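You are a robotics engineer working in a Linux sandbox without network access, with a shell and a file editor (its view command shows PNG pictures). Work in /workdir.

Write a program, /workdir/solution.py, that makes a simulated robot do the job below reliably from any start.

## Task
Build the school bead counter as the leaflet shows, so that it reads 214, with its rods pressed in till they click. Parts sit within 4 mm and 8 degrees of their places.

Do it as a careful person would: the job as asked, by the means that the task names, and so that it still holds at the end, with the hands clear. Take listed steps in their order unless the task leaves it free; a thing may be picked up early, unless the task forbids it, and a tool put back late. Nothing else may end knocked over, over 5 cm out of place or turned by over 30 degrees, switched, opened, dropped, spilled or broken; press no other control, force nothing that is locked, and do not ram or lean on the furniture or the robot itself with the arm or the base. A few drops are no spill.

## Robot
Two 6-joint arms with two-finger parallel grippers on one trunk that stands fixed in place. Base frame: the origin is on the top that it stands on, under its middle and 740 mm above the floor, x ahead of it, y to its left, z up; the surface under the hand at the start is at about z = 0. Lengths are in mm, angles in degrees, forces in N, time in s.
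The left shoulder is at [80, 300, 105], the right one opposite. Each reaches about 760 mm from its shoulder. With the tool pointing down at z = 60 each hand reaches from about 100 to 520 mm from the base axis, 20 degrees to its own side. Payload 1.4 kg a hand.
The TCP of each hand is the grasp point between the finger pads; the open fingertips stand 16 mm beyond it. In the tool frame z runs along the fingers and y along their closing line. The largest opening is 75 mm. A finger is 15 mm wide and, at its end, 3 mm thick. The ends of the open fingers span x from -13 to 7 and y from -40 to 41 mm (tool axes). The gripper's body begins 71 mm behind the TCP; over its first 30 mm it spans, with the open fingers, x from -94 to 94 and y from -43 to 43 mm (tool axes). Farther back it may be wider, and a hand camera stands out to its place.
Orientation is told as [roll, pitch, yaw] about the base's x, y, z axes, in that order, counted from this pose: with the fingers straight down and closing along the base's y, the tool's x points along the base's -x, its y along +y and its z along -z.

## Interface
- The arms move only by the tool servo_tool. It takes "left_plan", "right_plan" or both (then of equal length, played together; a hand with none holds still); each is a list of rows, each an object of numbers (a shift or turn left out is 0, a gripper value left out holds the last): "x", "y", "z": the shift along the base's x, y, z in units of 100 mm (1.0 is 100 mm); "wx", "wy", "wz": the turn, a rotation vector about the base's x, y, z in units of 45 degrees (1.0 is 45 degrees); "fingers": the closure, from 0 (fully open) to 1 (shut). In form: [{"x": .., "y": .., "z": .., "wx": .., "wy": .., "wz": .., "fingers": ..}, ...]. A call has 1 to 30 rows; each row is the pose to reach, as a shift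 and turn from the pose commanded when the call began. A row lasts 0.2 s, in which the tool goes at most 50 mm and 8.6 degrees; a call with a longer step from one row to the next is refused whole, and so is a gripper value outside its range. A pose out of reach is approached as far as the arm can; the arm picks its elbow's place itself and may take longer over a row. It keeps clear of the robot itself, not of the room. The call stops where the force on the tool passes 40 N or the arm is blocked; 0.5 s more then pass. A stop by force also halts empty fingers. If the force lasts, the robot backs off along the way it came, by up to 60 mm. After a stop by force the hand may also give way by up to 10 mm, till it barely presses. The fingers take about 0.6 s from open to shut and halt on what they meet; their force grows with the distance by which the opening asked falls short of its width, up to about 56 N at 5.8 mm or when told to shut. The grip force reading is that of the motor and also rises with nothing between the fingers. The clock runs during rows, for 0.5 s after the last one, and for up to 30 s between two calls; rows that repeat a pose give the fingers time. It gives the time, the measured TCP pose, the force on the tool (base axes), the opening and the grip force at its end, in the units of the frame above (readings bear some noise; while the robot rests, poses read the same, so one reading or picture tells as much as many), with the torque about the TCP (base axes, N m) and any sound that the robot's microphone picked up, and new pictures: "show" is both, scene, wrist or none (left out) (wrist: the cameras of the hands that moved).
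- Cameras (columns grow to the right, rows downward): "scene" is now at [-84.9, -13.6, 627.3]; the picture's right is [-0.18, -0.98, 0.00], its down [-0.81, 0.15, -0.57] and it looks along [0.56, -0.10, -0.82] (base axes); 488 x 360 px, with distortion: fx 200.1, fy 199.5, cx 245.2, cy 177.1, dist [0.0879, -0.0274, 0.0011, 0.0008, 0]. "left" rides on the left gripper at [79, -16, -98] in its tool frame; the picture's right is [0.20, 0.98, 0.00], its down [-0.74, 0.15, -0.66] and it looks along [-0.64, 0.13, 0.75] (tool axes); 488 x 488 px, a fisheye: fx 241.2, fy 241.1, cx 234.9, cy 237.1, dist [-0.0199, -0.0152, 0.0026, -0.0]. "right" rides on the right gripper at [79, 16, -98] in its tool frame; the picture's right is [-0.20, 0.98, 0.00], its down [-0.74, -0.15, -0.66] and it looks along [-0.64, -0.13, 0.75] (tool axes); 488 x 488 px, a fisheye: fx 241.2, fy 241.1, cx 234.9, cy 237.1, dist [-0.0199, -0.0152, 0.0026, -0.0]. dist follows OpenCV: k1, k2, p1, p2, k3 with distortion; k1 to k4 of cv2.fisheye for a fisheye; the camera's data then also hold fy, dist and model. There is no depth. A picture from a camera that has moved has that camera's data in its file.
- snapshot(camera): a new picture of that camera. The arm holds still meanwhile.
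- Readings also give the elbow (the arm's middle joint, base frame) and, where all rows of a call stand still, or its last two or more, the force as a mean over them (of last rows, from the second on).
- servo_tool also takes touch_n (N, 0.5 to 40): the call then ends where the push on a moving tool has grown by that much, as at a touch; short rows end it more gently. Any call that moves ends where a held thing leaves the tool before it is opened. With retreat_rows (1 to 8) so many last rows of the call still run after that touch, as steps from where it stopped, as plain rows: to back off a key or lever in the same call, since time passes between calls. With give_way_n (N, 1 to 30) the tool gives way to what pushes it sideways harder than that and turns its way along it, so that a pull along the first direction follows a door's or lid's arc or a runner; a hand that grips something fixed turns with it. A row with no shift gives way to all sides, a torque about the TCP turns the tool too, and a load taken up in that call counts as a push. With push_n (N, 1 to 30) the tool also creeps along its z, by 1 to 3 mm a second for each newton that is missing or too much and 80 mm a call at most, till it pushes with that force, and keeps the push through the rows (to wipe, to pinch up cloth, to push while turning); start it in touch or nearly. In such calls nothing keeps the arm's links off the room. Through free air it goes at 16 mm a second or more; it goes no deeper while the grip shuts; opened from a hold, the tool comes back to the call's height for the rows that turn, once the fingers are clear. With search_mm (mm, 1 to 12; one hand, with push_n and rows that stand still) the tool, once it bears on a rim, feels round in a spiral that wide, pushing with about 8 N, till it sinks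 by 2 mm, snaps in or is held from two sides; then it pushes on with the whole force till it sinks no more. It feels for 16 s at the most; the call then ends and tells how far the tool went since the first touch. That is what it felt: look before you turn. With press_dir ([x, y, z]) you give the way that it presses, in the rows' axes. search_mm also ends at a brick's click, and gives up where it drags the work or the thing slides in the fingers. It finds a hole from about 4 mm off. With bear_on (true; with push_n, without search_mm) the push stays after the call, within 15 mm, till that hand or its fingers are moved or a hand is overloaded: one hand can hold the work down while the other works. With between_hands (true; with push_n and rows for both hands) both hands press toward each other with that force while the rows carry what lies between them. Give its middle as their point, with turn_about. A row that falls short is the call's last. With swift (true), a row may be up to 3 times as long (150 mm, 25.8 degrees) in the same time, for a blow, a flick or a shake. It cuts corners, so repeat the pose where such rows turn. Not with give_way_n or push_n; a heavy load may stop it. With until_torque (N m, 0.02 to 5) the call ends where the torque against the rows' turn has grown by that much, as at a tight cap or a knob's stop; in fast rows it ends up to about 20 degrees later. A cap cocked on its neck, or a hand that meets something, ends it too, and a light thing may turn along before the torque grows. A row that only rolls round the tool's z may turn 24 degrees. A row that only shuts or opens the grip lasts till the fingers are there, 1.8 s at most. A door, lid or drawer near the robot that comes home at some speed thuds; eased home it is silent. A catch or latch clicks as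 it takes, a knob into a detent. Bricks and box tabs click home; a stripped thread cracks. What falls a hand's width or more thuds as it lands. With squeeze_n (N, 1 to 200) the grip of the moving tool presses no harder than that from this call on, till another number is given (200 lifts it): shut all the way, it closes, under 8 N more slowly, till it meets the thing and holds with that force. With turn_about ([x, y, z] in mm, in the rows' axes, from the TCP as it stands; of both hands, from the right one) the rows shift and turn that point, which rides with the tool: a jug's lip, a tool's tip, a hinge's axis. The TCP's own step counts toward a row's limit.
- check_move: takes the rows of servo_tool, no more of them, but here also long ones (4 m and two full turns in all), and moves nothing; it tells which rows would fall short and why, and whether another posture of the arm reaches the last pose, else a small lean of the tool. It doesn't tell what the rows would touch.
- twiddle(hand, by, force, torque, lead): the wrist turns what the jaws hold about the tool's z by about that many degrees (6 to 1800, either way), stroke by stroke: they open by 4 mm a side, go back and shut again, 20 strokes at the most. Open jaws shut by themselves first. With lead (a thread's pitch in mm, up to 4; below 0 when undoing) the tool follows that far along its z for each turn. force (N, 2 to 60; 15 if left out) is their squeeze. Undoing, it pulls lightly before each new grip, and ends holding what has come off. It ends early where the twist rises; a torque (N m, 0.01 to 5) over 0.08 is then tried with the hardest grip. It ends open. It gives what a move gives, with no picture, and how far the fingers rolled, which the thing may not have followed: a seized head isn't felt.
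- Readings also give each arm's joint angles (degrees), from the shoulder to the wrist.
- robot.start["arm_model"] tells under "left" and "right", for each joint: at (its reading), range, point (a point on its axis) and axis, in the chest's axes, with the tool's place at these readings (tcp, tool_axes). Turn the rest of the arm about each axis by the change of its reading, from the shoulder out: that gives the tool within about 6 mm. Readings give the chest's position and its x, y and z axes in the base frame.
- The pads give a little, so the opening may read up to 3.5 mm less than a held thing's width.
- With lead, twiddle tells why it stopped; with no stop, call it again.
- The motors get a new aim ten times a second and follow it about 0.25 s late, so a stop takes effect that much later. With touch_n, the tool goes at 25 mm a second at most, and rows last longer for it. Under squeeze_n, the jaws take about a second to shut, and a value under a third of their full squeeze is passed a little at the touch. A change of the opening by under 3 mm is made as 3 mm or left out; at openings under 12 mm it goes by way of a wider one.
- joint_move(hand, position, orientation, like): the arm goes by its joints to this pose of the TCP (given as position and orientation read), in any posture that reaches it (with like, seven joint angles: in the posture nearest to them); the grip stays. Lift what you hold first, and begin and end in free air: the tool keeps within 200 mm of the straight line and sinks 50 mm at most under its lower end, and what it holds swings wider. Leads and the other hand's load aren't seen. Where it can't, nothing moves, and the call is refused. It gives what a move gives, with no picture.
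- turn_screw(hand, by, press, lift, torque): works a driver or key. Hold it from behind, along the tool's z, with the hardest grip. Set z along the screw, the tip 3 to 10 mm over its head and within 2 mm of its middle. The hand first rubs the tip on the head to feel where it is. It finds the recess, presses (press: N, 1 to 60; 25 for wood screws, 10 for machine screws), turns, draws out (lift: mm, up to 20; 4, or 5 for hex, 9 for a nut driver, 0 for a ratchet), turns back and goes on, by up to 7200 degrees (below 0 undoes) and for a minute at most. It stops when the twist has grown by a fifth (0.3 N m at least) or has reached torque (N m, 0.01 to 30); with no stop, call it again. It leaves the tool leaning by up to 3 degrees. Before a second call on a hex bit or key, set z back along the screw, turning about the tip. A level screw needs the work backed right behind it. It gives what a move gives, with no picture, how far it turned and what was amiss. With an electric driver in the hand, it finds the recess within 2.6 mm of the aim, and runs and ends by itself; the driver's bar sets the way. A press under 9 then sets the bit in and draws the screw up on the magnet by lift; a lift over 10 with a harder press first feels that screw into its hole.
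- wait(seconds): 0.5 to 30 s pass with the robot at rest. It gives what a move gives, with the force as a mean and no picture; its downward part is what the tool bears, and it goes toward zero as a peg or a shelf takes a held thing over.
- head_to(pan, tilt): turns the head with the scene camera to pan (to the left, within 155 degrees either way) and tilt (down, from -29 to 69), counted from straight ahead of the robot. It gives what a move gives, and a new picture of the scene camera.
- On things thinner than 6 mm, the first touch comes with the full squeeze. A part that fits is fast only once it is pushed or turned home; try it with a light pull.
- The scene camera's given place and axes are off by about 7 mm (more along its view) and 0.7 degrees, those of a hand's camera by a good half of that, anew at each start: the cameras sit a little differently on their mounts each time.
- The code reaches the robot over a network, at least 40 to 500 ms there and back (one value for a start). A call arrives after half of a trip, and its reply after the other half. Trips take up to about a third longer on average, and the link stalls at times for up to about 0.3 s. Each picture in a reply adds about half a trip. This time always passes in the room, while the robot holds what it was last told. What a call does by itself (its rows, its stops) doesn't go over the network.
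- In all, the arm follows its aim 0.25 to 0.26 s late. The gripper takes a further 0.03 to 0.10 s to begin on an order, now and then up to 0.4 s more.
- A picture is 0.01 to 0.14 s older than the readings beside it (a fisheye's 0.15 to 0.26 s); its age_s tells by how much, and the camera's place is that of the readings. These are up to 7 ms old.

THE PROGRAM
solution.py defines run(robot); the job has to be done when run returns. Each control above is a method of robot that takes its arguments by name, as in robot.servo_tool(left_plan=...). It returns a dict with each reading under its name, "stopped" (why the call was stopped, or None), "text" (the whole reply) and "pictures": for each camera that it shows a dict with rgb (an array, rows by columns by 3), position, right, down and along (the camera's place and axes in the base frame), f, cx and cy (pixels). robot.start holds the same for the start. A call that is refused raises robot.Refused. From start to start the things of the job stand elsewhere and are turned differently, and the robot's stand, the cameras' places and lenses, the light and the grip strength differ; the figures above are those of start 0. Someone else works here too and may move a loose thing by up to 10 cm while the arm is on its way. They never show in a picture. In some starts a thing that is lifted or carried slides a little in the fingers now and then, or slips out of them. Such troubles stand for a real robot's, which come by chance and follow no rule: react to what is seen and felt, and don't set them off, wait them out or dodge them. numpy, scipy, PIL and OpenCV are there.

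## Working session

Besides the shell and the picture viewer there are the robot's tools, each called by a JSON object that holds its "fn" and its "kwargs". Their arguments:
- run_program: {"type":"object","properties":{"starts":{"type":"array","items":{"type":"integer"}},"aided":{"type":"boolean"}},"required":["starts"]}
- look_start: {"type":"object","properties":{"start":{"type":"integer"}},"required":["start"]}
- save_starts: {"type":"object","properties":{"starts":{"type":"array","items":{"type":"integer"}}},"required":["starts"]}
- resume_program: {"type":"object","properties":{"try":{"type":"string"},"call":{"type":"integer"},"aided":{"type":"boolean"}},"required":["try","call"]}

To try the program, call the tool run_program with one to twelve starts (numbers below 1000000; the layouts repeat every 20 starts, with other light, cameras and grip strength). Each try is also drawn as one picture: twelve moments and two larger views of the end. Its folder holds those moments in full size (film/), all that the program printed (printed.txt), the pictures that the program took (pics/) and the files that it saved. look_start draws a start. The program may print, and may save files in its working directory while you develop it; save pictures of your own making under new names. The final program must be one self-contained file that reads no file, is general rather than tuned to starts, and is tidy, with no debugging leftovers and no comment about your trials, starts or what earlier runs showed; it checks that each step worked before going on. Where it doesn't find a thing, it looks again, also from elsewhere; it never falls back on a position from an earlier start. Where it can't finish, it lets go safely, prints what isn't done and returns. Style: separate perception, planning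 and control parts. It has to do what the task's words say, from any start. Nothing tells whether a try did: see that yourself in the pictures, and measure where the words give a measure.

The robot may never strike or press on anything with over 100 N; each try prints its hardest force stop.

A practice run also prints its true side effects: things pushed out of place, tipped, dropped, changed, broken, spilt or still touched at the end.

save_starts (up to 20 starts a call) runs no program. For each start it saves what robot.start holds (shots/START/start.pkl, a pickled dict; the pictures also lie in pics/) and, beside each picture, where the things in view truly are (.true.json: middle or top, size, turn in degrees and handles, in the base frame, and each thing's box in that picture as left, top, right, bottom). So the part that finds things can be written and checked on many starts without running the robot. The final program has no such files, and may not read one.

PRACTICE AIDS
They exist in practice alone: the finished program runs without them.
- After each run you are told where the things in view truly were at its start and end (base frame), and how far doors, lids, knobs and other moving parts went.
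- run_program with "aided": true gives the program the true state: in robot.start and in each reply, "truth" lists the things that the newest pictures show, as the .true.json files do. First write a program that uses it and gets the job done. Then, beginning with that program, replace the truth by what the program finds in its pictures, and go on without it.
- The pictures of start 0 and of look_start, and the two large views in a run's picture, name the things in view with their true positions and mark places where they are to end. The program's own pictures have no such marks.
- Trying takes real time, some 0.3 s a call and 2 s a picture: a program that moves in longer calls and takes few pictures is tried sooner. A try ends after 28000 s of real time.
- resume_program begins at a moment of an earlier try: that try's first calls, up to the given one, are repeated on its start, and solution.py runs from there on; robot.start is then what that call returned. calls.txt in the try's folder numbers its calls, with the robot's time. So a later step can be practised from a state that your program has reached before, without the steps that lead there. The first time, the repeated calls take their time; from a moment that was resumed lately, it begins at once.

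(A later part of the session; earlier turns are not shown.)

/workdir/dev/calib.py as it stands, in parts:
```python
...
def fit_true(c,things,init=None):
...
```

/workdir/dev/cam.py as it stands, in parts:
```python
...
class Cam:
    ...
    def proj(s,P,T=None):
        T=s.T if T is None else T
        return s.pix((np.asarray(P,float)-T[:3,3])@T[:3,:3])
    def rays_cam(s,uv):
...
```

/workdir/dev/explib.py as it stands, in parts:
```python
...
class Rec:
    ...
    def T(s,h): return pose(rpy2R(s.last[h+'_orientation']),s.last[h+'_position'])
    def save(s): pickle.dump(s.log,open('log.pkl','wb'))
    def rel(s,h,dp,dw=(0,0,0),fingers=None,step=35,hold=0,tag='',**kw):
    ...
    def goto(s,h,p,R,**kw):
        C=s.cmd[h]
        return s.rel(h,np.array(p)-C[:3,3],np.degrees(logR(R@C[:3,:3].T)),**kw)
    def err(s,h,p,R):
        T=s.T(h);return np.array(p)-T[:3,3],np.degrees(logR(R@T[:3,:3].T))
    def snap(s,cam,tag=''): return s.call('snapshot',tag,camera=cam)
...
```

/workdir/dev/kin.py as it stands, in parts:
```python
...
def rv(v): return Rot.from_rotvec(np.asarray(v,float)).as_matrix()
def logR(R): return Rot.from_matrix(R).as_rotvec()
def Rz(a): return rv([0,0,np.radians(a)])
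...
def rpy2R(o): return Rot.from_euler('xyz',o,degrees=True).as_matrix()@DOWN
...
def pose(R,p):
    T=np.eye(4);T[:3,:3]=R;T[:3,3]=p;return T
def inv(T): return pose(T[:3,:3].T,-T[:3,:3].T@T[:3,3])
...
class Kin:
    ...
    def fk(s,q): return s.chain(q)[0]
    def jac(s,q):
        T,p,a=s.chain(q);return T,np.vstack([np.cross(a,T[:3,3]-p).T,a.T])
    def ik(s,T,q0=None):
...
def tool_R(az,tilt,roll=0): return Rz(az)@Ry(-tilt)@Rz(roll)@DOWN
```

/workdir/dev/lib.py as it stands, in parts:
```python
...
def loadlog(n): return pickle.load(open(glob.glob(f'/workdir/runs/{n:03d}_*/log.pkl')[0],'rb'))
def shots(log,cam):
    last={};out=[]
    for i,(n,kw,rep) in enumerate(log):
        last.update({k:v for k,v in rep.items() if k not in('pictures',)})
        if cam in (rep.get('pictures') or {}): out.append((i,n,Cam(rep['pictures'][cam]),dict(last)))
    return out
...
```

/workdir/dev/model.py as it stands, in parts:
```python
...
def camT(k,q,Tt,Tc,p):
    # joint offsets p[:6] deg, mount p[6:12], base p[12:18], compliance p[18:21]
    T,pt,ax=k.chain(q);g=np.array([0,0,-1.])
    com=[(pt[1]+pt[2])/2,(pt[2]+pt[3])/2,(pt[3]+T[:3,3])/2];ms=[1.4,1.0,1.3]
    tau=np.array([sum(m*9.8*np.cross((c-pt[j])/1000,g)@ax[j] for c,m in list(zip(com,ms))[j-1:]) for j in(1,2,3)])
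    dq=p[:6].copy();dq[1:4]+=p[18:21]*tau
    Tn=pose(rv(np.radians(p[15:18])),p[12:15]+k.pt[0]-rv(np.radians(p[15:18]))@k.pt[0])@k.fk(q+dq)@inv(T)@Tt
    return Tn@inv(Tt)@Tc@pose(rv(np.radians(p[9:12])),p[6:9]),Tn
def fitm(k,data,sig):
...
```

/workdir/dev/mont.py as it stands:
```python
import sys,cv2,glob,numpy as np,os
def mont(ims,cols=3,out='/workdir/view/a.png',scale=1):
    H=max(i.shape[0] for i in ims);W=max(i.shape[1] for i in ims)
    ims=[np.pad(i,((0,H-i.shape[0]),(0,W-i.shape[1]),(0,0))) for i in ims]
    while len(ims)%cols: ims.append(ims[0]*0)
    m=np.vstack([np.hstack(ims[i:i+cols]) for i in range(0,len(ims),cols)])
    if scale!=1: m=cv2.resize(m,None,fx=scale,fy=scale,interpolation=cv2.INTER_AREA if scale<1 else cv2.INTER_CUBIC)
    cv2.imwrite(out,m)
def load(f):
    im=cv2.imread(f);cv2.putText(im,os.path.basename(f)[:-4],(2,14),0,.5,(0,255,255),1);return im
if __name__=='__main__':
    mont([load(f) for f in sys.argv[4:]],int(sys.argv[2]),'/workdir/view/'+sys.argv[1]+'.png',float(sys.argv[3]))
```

```bash
cd /workdir/dev && cat > e2.py <<'EOF'
def run(robot):
    r=Rec(robot);h='right';k=r.kin[h]
    try:
        r.goto(h,[400,-296,170],tool_R(0,15))
        r.goto(h,[380,-280,230],tool_R(5,28))
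        p=np.array([272,-135,100.]);R=tool_R(38,15)
        r.goto(h,p+[0,0,100],tool_R(38,25));r.goto(h,p,R,hold=2);r.snap(h,'ref')
        q0,_=k.ik(pose(R,p))
        for j in range(6):
            for sg in(1,-1):
                q=q0.copy();q[j]+=sg*5;T=k.fk(q)
                r.goto(h,T[:3,3],T[:3,:3]);r.goto(h,p,R,hold=2);r.snap(h,f'play{j}{sg}')
        r.goto(h,[272,-135,200],tool_R(38,40))
        for f in(0,.3,.55,.87,1):
            rep=r.rel(h,[0,0,0],fingers=f,hold=4);print(f,rep['right_grip_width'],rep['right_finger_force']);r.snap(h,f'fing{f}')
        r.rel(h,[0,0,0],fingers=.5,hold=4)
        r.goto(h,[330,-110,120],tool_R(0,0))
        L='left'
        r.goto(L,[400,296,190],tool_R(0,25))
        for pp,az,t in[([330,40,190],-70,50),([380,30,120],-80,40),([260,30,200],-60,50)]:
            rep=r.goto(L,pp,tool_R(az,t),hold=2);print(r.err(L,pp,tool_R(az,t)));r.snap(L,'side')
        r.goto(L,[330,40,190],tool_R(-70,50))
        for a in(-45,-90,45,90):
            r.goto(h,[330,-110,120],tool_R(a,0),hold=2);r.snap(L,f'side{a}')
    finally: r.save()
EOF
cat kin.py explib.py e2.py > ../solution.py
```

```text
(no output)
```

{"fn": "run_program", "kwargs": {"starts": [14]}}

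```text
start 14: the program ran to its end; ended at 70 s after 70 calls; force stops 0; side effects: none; picture: runs/004_start14/film.png
truly, at the start (base frame, mm): bead counter base middle [282.0, -141.0, 15.0], turned -87.0 degrees; red bead middle [235.0, 148.0, 11.0], turned -90.0 degrees; red bead middle [235.0, 52.0, 11.0], turned -90.0 degrees; yellow bead middle [178.0, 176.0, 7.0], turned 161.0 degrees; green bead middle [291.0, 172.0, 11.0], turned -90.0 degrees; green bead middle [291.0, 124.0, 11.0], turned -90.0 degrees; green bead middle [291.0, 76.0, 11.0], turned -90.0 degrees; green bead middle [291.0, 28.0, 11.0], turned -90.0 degrees; blue top rail middle [244.0, -398.0, 13.0], turned -88.0 degrees; wooden counter rod middle [314.0, -340.0, 81.0], turned -88.0 degrees; wooden counter rod middle [316.0, -395.0, 81.0], turned -88.0 degrees; wooden counter rod middle [318.0, -450.0, 81.0], turned -88.0 degrees; teal t-shirt middle [327.0, 369.0, 37.0], its own corners (two of the hem, then the upper outer ends) [[327.0, 289.0, 2.0], [316.0, 363.0, 1.0], [421.0, 418.0, 1.0], [244.0, 315.0, 1.0]], the middle of its top edge [341.0, 453.0, 5.0], 19% lying open; white rod tray middle [276.0, -397.0, 15.0], turned -88.0 degrees; bead counter leaflet middle [617.0, -149.0, 133.0], turned -88.0 degrees; white bead tray middle [263.0, 100.0, 7.0], turned -90.0 degrees
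truly, at the end (base frame, mm): bead counter base middle [282.0, -141.0, 15.0], turned -87.0 degrees; red bead middle [235.0, 148.0, 11.0], turned -90.0 degrees; red bead middle [235.0, 52.0, 11.0], turned -90.0 degrees; yellow bead middle [178.0, 176.0, 7.0], turned 161.0 degrees; green bead middle [291.0, 172.0, 11.0], turned -90.0 degrees; green bead middle [291.0, 124.0, 11.0], turned -90.0 degrees; green bead middle [291.0, 76.0, 11.0], turned -90.0 degrees; green bead middle [291.0, 28.0, 11.0], turned -90.0 degrees; blue top rail middle [244.0, -398.0, 13.0], turned -88.0 degrees; wooden counter rod middle [314.0, -340.0, 81.0], turned -88.0 degrees; wooden counter rod middle [316.0, -395.0, 81.0], turned -88.0 degrees; wooden counter rod middle [318.0, -450.0, 81.0], turned -88.0 degrees; white bead tray middle [263.0, 100.0, 7.0], turned -90.0 degrees; bead counter leaflet middle [617.0, -149.0, 133.0], turned -88.0 degrees; white rod tray middle [276.0, -397.0, 15.0], turned -88.0 degrees; teal t-shirt middle [327.0, 369.0, 37.0], its own corners (two of the hem, then the upper outer ends) [[327.0, 289.0, 2.0], [316.0, 363.0, 1.0], [421.0, 418.0, 1.0], [244.0, 315.0, 1.0]], the middle of its top edge [341.0, 453.0, 5.0], 19% lying open
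0 75.0 0.0
0.3 53.0 0.1
0.55 34.0 0.1
0.87 10.0 0.0
1 0.0 39.8
(array([ 0.1, -1.4, -0.5]), array([-0.1, -0. , -0.5]))
(array([0.7, 0.2, 0.4]), array([ 0.1,  0.1, -0.1]))
(array([-1.4,  1.3, -1. ]), array([0.2, 0.2, 0.2]))
```

```bash
cd /workdir/dev && cat > a2.py <<'EOF'
from model import *
log=loadlog(4);S=shots(log,'right');things=json.load(open('../shots/14/pics/000_scene.true.json'))['things']
k=Kin(log[0][2]['arm_model']['right'],np.array([0,0,105.]))
sig=np.array([3]*6+[4]*3+[.4]*3+[10]*3+[.3]*3+[.3]*3)
p,r=fitm(k,pickle.load(open('cal14b.pkl','rb')),sig);pickle.dump(p,open('p14.pkl','wb'));np.set_printoptions(precision=2)
for i,n,c,l in S[1:14]:
    q=np.array(l['right_joint angles'])[J];Tt=pose(rpy2R(l['right_orientation']),l['right_position']);P=camT(k,q,Tt,c.T0,p)[0]
    x,m,res,sd=fit_true(c,things,P)
    d=np.r_[(c.T@inv(P)@Tt)[:3,3]-Tt[:3,3],logR(c.T[:3,:3]@P[:3,:3].T)]
    print(n,m,d[:3],np.degrees(d[3:]),'joint',np.degrees(np.linalg.solve(k.jac(q)[1],d)))
L=shots(log,'left')
mont([s[2].rgb[...,::-1] for s in S[14:19]]+[s[2].rgb[::-1,::-1,::-1] for s in L[1:]],4,scale=.8)
EOF
python3 a2.py
```

```text
snapshot:ref 162 [ 0.02  0.39 -0.04] [ 0.01  0.07 -0.05] joint [ 0.03  0.1  -0.09  0.03 -0.02  0.09]
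snapshot:play01 155 [-0.25  0.59 -0.13] [-0.    0.04 -0.02] joint [ 0.12  0.07 -0.03 -0.    0.01  0.14]
snapshot:play0-1 164 [ 0.39 -0.57 -0.25] [ 0.03  0.03 -0.18] joint [-0.17 -0.    0.06 -0.06 -0.04  0.02]
snapshot:play11 159 [ 0.39  0.03 -0.6 ] [-0.03  0.13 -0.14] joint [-0.08  0.2  -0.05 -0.02 -0.04  0.07]
snapshot:play1-1 162 [ 0.39 -0.71  0.04] [ 0.05 -0.05 -0.14] joint [-0.18 -0.09  0.08 -0.06 -0.02 -0.04]
snapshot:play21 164 [-0.02 -0.16 -0.45] [ 0.1  -0.02  0.07] joint [-0.07 -0.08  0.18 -0.17 -0.1  -0.12]
snapshot:play2-1 157 [ 0.4  -0.36 -0.21] [ 0.01  0.08 -0.18] joint [-0.15  0.07 -0.02  0.   -0.05  0.04]
snapshot:play31 151 [ 0.25  0.02 -0.44] [-0.01  0.03 -0.12] joint [-0.04  0.08  0.02 -0.08  0.    0.08]
snapshot:play3-1 164 [-0.04  0.19 -0.33] [-0.   -0.04 -0.03] joint [ 0.06 -0.    0.08 -0.11  0.05  0.07]
snapshot:play41 167 [-0.11 -0.29 -0.45] [ 0.1  -0.04  0.06] joint [-0.07 -0.13  0.23 -0.19 -0.09 -0.11]
snapshot:play4-1 158 [ 0.06  0.03 -0.4 ] [ 0.08  0.03 -0.08] joint [-0.05 -0.    0.1  -0.12 -0.07  0.04]
snapshot:play51 154 [-0.3   0.14  0.01] [ 0.01  0.03 -0.06] joint [ 0.04 -0.02  0.01  0.02 -0.01  0.1 ]
snapshot:play5-1 168 [ 0.17 -0.41 -0.14] [ 0.19 -0.06  0.01] joint [-0.16 -0.18  0.21 -0.2  -0.15 -0.14]
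```

View /workdir/view/a.png

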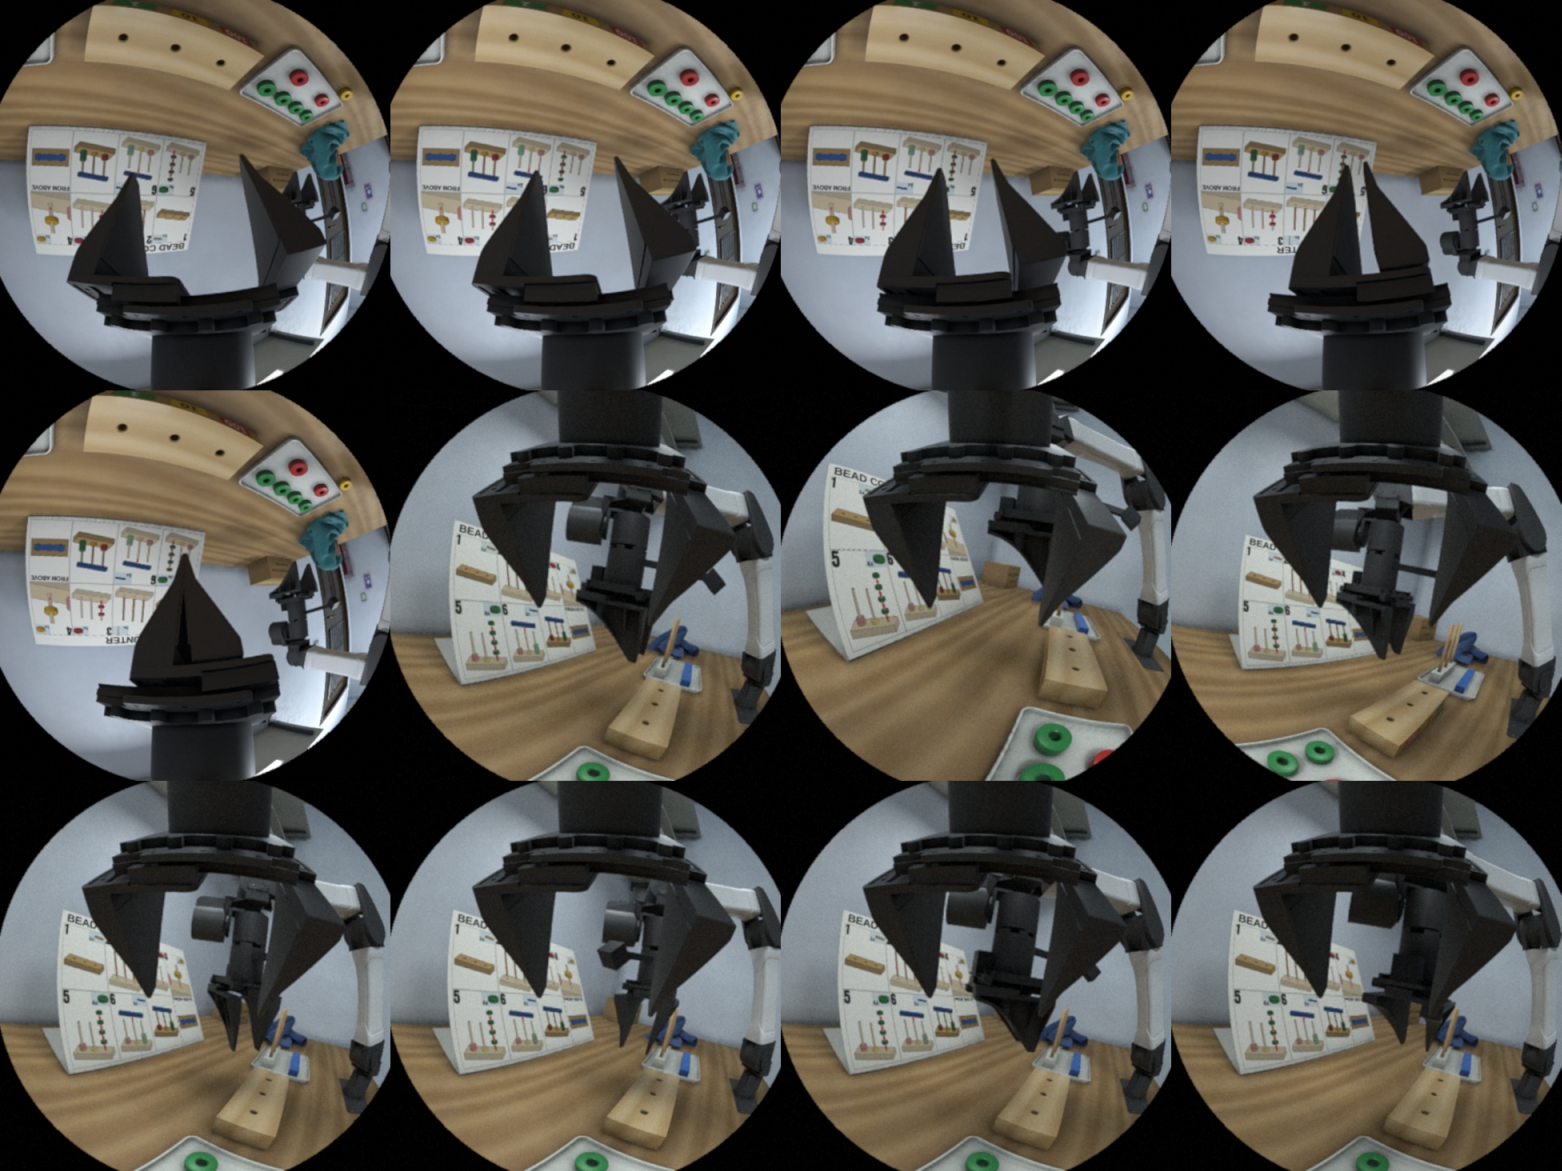

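```bash
cd /workdir/dev && cat > a2b.py <<'EOF'
from model import *
log=loadlog(4);things=json.load(open('../shots/14/pics/000_scene.true.json'))['things']
k=Kin(log[0][2]['arm_model']['right'],np.array([0,0,105.]));p=pickle.load(open('p14.pkl','rb'))
L=shots(log,'left');S=shots(log,'right');ims=[]
def planeview(c,Tt,ax,off,rng,sc=3):
    u=np.arange(rng[0],rng[1],1/sc);v=np.arange(rng[2],rng[3],1/sc);U,V=np.meshgrid(u,v)
    P=np.stack([U,off+0*U,V] if ax==0 else [off+0*U,U,V],-1)@Tt[:3,:3].T+Tt[:3,3]
    uv=c.proj(P).astype(np.float32);im=cv2.remap(c.rgb[...,::-1],uv[...,0],uv[...,1],cv2.INTER_CUBIC)
    im=(255*(im/255.)**.5).astype(np.uint8)
    for a in range(-200,200,20):
        x=int((a-rng[0])*sc);y=int((a-rng[2])*sc)
        if 0<=x<im.shape[1]: im[::4,x]=(0,255,255);cv2.putText(im,str(a),(x,10),0,.4,(0,0,255))
        if 0<=y<im.shape[0]: im[y,::4]=(0,255,255);cv2.putText(im,str(a),(0,y),0,.4,(0,0,255))
    return im
for j,ax in[(1,0),(3,0),(5,1)]:
    i,n,c,l=L[j];r=fit_true(c,things);print(r)
    q=np.array(l['right_joint angles'])[J];Tt=pose(rpy2R(l['right_orientation']),l['right_position']);Tn=camT(k,q,Tt,Tt,p)[1]
    print('cam in tool',(inv(Tn)@c.T)[:3,3],l['right_grip_width'])
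    ims.append(planeview(c,Tn,ax,0 if ax==0 else -10,(-130,110,-220,40) if ax==0 else (-80,80,-220,40),2.4))
cv2.imwrite('../view/a.png',np.hstack(ims))
EOF
python3 a2b.py
```

```text
(array([-7.3, -5.7,  1.7,  0. ,  0.1,  0.1]), np.int64(132), np.float64(0.12680495804967507), array([1.2, 0.4, 0.7, 0. , 0. , 0. ]))
cam in tool [ 63.  262.5 -90.8] 38.1
(array([-10. , -10.1,   2.7,   0. ,   0. ,   0.1]), np.int64(137), np.float64(0.17545469219615484), array([1.1, 0.4, 1. , 0. , 0. , 0. ]))
cam in tool [152.3 236.4 -97.4] 38.1
None
cam in tool [268.6 -56.7 -92.2] 38.1
```

View /workdir/view/a.png

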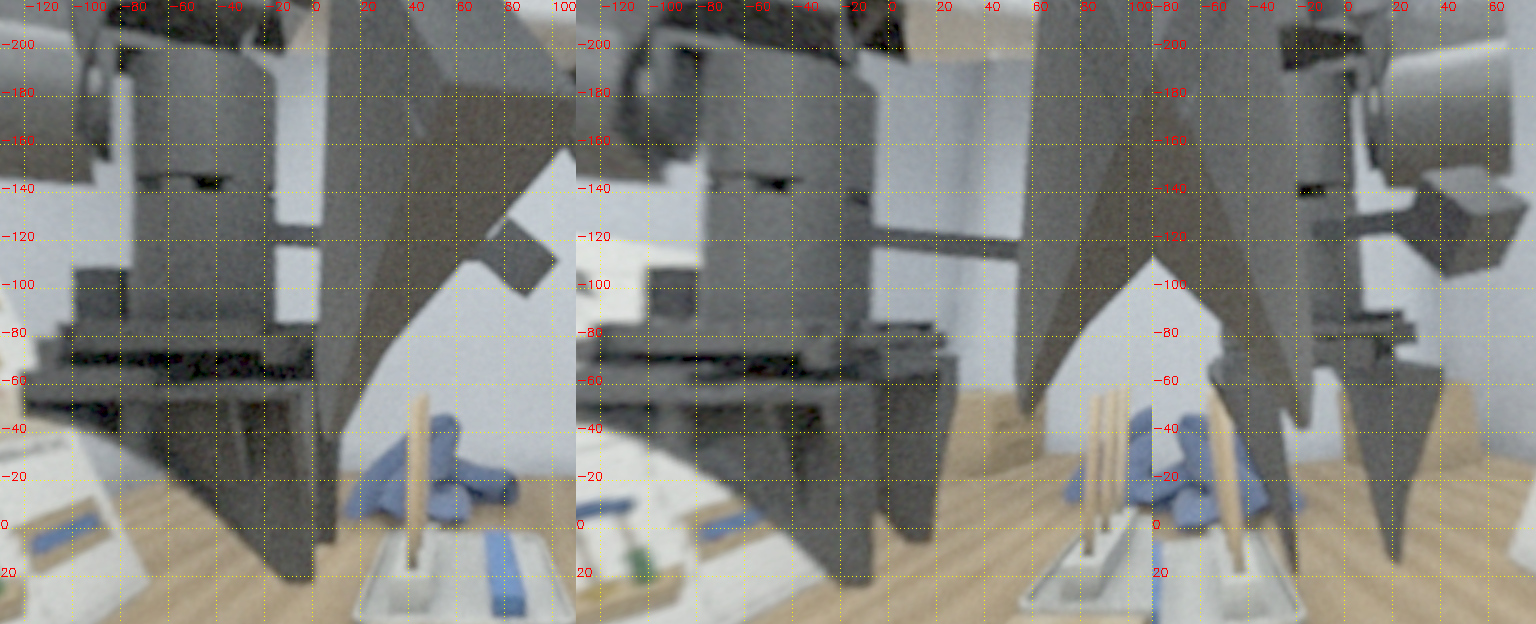

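```bash
cd /workdir/dev && cat > col.py <<'EOF'
from lib import *
np.set_printoptions(precision=2)
def wood(rgb):
    s=cv2.resize(rgb,None,fx=.25,fy=.25,interpolation=cv2.INTER_AREA).reshape(-1,3).astype(float)+1
    a=np.log(s[:,0]/s[:,1]);b=np.log(s[:,1]/s[:,2]);m=(a>.05)&(a<.5)&(b>.15)&(b<.7)&(s[:,1]>40)
    return np.median(a[m]),np.median(b[m]),np.median(s[m,1]),m.mean()
import matplotlib;matplotlib.use('Agg');import matplotlib.pyplot as plt
fig,ax=plt.subplots(1,2,figsize=(15,7))
W=[]
for i in range(20):
    s=pickle.load(open(f'../shots/{i}/start.pkl','rb'));W.append([wood(s['pictures'][c]['rgb']) for c in('scene','left','right')])
    for j,cn in enumerate(['scene','right']):
        rgb=cv2.GaussianBlur(s['pictures'][cn]['rgb'],(0,0),.8).astype(float)+1;w=wood(s['pictures'][cn]['rgb'])
        if j==1: rgb=np.vstack([rgb,cv2.GaussianBlur(s['pictures']['left']['rgb'],(0,0),.8)+1.]);w2=wood(s['pictures']['left']['rgb'])
        a=np.log(rgb[...,0]/rgb[...,1])-w[0];b=np.log(rgb[...,1]/rgb[...,2])-w[1]
        if j==1: a[488:]+=w[0]-w2[0];b[488:]+=w[1]-w2[1]
        m=(rgb.max(2)>45);idx=np.flatnonzero(m);odd=idx[(np.hypot(a.ravel()[idx],b.ravel()[idx])>.55)];idx=np.r_[np.random.choice(idx,1500),np.random.choice(odd,1500)]
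        ax[j].scatter(a.ravel()[idx],b.ravel()[idx],c=np.clip(rgb.reshape(-1,3)[idx]/256,0,1),s=3)
for a in ax: a.grid();a.set_xlim(-1.8,1.5);a.set_ylim(-1.5,1.5)
W=np.array(W);print(W.min(0),W.mean(0),W.max(0),sep='\n')
plt.tight_layout();plt.savefig('../view/a.png',dpi=80)
log=loadlog(4);S=shots(log,'right');ims=[]
for i,n,c,l in S[14:19:2]:
    im=(255*(c.rgb[180:400,80:420,::-1]/255.)**.5).astype(np.uint8);ims.append(cv2.resize(im,None,fx=2,fy=2,interpolation=cv2.INTER_CUBIC))
    print((inv(pose(rpy2R(l['right_orientation']),l['right_position']))@c.T0)[:3].ravel())
im=(255*(S[3][2].rgb[180:400,80:420,::-1]/255.)**.5).astype(np.uint8);ims.append(cv2.resize(im,None,fx=2,fy=2,interpolation=cv2.INTER_CUBIC))
mont(ims,2,'../view/b.png')
for i in range(0,20,5):
    s=pickle.load(open(f'../shots/{i}/start.pkl','rb'));p=s['pictures']['right'];print((inv(pose(rpy2R(s['right_orientation']),s['right_position']))@Cam(p).T0)[:3,3],p['cx'],p['cy'],p['dist'],s['pictures']['scene']['dist'])
EOF
python3 col.py
```

```text
Traceback (most recent call last):
  File "/workdir/dev/col.py", line 7, in <module>
    import matplotlib;matplotlib.use('Agg');import matplotlib.pyplot as plt
    ^^^^^^^^^^^^^^^^^
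ModuleNotFoundError: No module named 'matplotlib'
```

View /workdir/view/a.png

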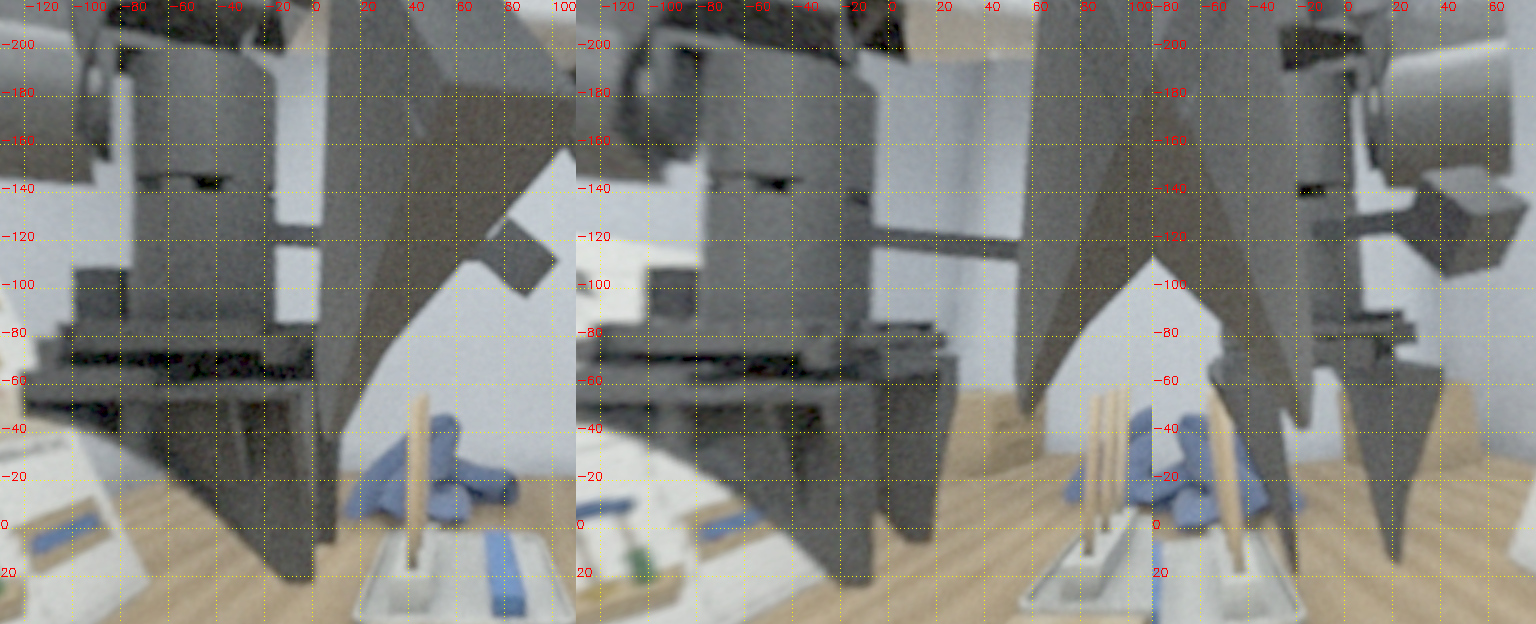

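View /workdir/view/b.png

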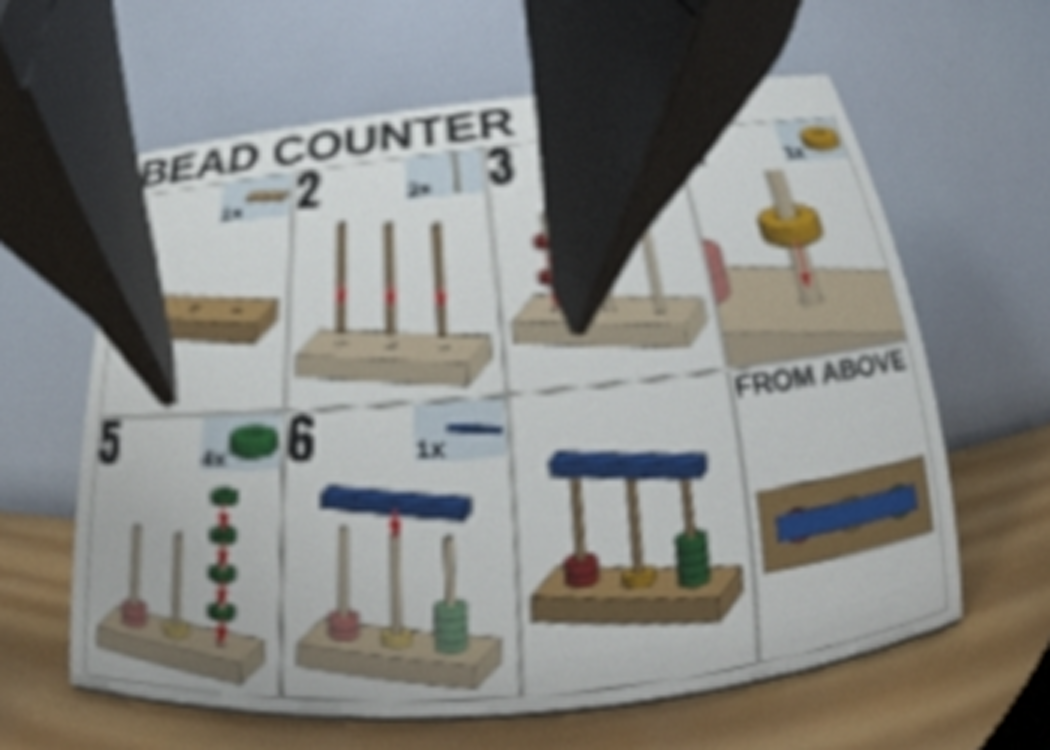

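```bash
cd /workdir/dev && python3 - <<'EOF'
s=open('col.py').read()
s=s.replace("import matplotlib;matplotlib.use('Agg');import matplotlib.pyplot as plt\nfig,ax=plt.subplots(1,2,figsize=(15,7))","ax=[np.full((600,660,3),255,np.uint8) for _ in range(2)]")
s=s.replace("ax[j].scatter(a.ravel()[idx],b.ravel()[idx],c=np.clip(rgb.reshape(-1,3)[idx]/256,0,1),s=3)","X=np.clip((a.ravel()[idx]+1.8)*200,0,658).astype(int);Y=np.clip((1.5-b.ravel()[idx])*200,0,598).astype(int)\n        for dx in(0,1):\n            for dy in(0,1): ax[j][Y+dy,X+dx]=np.clip(rgb.reshape(-1,3)[idx][:,::-1],0,255)")
s=s.replace("for a in ax: a.grid();a.set_xlim(-1.8,1.5);a.set_ylim(-1.5,1.5)","for a in ax:\n    for v in np.arange(-1.5,1.5,.5):\n        a[::3,int((v+1.8)*200)]=0;a[min(599,int((1.5-v)*200)),::3]=0;cv2.putText(a,str(v),(int((v+1.8)*200),12),0,.4,(0,0,0));cv2.putText(a,str(v),(0,int((1.5-v)*200)),0,.4,(0,0,0))")
s=s.replace("plt.tight_layout();plt.savefig('../view/a.png',dpi=80)","mont(ax,2)")
open('col.py','w').write(s)
EOF
python3 col.py
```

```text
[[ 0.08  0.23 83.    0.25]
 [ 0.08  0.17 74.5   0.  ]
 [ 0.1   0.24 79.    0.31]]
[[  0.15   0.29 107.55   0.36]
 [  0.15   0.28 107.05   0.31]
 [  0.16   0.29  99.     0.36]]
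[[  0.22   0.36 134.     0.46]
 [  0.21   0.35 146.     0.4 ]
 [  0.24   0.39 122.     0.42]]
[ -0.2   -0.74  -0.64  78.6    0.98  -0.15  -0.13  16.47   0.    -0.66   0.75 -97.68]
[ -0.2   -0.74  -0.64  78.33   0.98  -0.15  -0.13  16.63   0.    -0.66   0.76 -97.74]
[ -0.2   -0.74  -0.64  78.75   0.98  -0.15  -0.13  16.68   0.    -0.66   0.75 -97.69]
[ 78.27  16.74 -97.94] 234.9 237.1 [-0.02 -0.02  0.   -0.  ] [ 0.09 -0.03  0.    0.    0.  ]
[ 78.36  16.45 -97.87] 234.9 237.1 [-0.02 -0.02  0.   -0.  ] [ 0.09 -0.03  0.    0.    0.  ]
[ 78.31  16.44 -97.64] 234.9 237.1 [-0.02 -0.02  0.   -0.  ] [ 0.09 -0.03  0.    0.    0.  ]
[ 78.77  16.72 -97.93] 234.9 237.1 [-0.02 -0.02  0.   -0.  ] [ 0.09 -0.03  0.    0.    0.  ]
```

View /workdir/view/a.png

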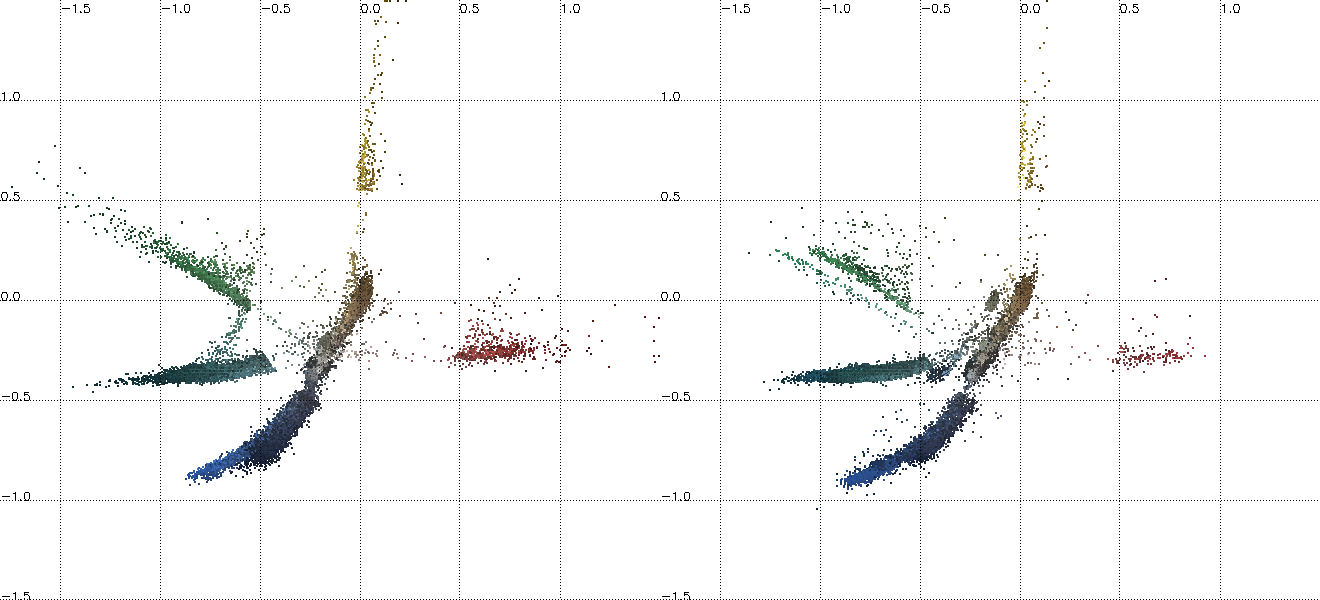

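View /workdir/view/b.png

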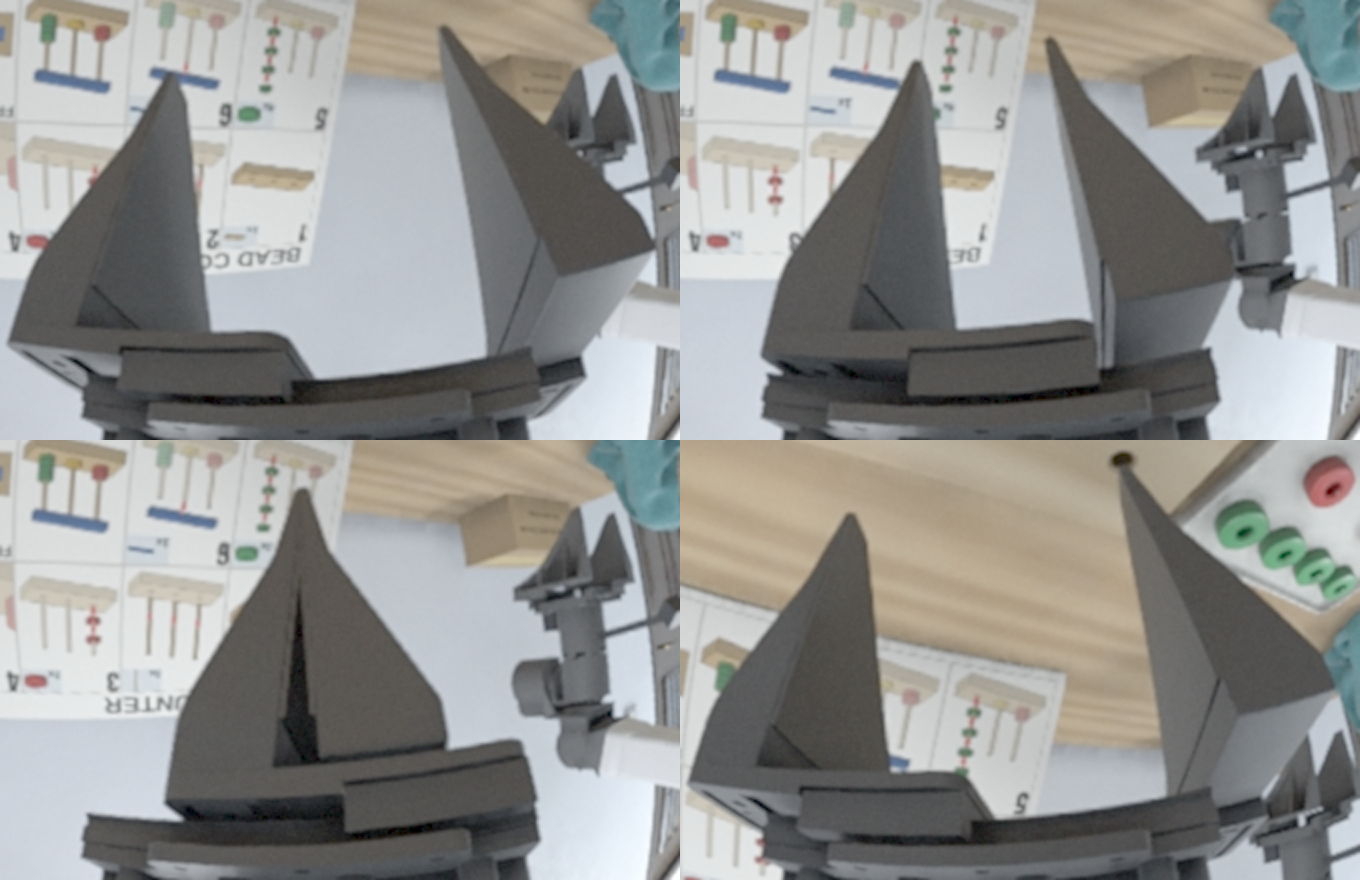

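```bash
cd /workdir/dev && cat > a3.py <<'EOF'
from model import *
np.set_printoptions(precision=2)
def tip(rgb,uv,d):
    g=cv2.GaussianBlur(rgb.astype(np.float32).mean(2),(0,0),.5);n=np.array([-d[1],d[0]]);s=np.arange(-24,16,.25);t=np.arange(-16,16,.25)
    p=(uv+s[:,None,None]*d+t[None,:,None]*n).astype(np.float32);P=cv2.remap(g,p[...,0],p[...,1],cv2.INTER_CUBIC)
    dark=np.percentile(P[:24],15);bg=np.median(P[-40:]);k,lab=cv2.connectedComponents((P<(dark+bg)/2).astype(np.uint8))
    m=lab==np.bincount(lab[:8][lab[:8]>0]).argmax();r,c=np.nonzero(m);top=r.max();return uv+s[top]*d+t[c[r>top-8]].mean()*n,bg/dark
if __name__=='__main__':
  res={}
  for h in('left','right'):
    M=np.mean([inv(pose(rpy2R(s[h+'_orientation']),s[h+'_position']))@Cam(s['pictures'][h]).T0 for s in [pickle.load(open(f'../shots/{i}/start.pkl','rb')) for i in range(20)]],0);print(h,M[:3].round(4).tolist())
    for i in range(20):
        s=pickle.load(open(f'../shots/{i}/start.pkl','rb'));c=Cam(s['pictures'][h]);o=[]
        for sg in(-1,1):
            u=c.proj([[5,sg*38.5,16],[5,sg*39.5,6]],M);d=(u[0]-u[1])/np.linalg.norm(u[0]-u[1]);t,q=tip(c.rgb,u[0],d);o.append(M[:3,:3]@c.rays_cam(t))
        a,b=o;A=np.c_[a,-b];l=np.linalg.lstsq(A,[0,-(s[h+'_grip_width']+2),0],rcond=None)[0];P=M[:3,3]+(l[0]*a+l[1]*b)/2
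        res.setdefault(h,[]).append(P)
    r=np.array(res[h]);print(h,np.median(r,0),r.std(0),r[14])
  log=loadlog(4);S=shots(log,'right');p=pickle.load(open('p14.pkl','rb'));Mt=M@pose(rv(np.radians(p[9:12])),p[6:9]);print('fit mount shift',Mt[:3,3]-M[:3,3])
  for i,n,c,l in S[14:17]+S[2:4]:
    o=[];w=l['right_grip_width']
    for sg in(-1,1):
        u=c.proj([[5,sg*(w/2+1),16],[5,sg*(w/2+2),6]],M);d=(u[0]-u[1])/np.linalg.norm(u[0]-u[1]);t,q=tip(c.rgb,u[0],d);o.append(M[:3,:3]@c.rays_cam(t))
    a,b=o;l=np.linalg.lstsq(np.c_[a,-b],[0,-(w+2),0],rcond=None)[0];print(w,M[:3,3]+(l[0]*a+l[1]*b)/2)
  c=S[18][2];sc=4;Y,Z=np.meshgrid(np.arange(-60,60,1/sc),np.arange(-90,25,1/sc));uv=c.proj(np.stack([5+0*Y,Y,Z],-1),Mt).astype(np.float32)
  im=(255*(cv2.remap(c.rgb[...,::-1],uv[...,0],uv[...,1],cv2.INTER_CUBIC)/255.)**.5).astype(np.uint8);im[::3,::10*sc]=(0,255,255);im[::10*sc,::3]=(0,255,255)
  log=loadlog(3);S=shots(log,'right');k=Kin(log[0][2]['arm_model']['right'],np.array([0,0,105.]));i,n,c,l=S[21]
  T=camT(k,np.array(l['right_joint angles'])[J],pose(rpy2R(l['right_orientation']),l['right_position']),c.T0,p)[0];ims=[im]
  for z in(30,13):
    sc=2;U,V=np.meshgrid(np.arange(-120,120,1/sc),np.arange(-100,100,1/sc));uv=c.proj(np.stack([U,V,z+0*U],-1)@Rz(-88).T+[276,-397,0],T).astype(np.float32)
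    im=cv2.remap(c.rgb[...,::-1],uv[...,0],uv[...,1],cv2.INTER_CUBIC);im[::3,::20*sc]=(0,0,255);im[::20*sc,::3]=(0,0,255);ims.append(im)
  mont(ims)
EOF
python3 a3.py
```

```text
left [[0.203, -0.7385, -0.643, 78.6347], [0.9792, 0.1531, 0.1333, -16.4637], [-0.0, -0.6567, 0.7542, -97.9392]]
left [ 7.02 -1.33 14.61] [3.39 2.77 3.53] [ 8.81 -2.57 10.78]
right [[-0.203, -0.7384, -0.6431, 78.5375], [0.9792, -0.153, -0.1334, 16.3036], [0.0001, -0.6568, 0.7541, -97.825]]
right [ 5.18  0.37 16.32] [7.06 2.52 8.93] [ 8.21 -0.58 13.  ]
fit mount shift [-2.74  0.15  1.36]
75.0 [-4.55  3.01 29.44]
53.0 [ 8.13 -0.46 12.94]
34.0 [ 9.04 -0.45 11.52]
75.0 [ 7.52 -2.58 17.04]
75.0 [ 9.04 -1.4  14.91]
```

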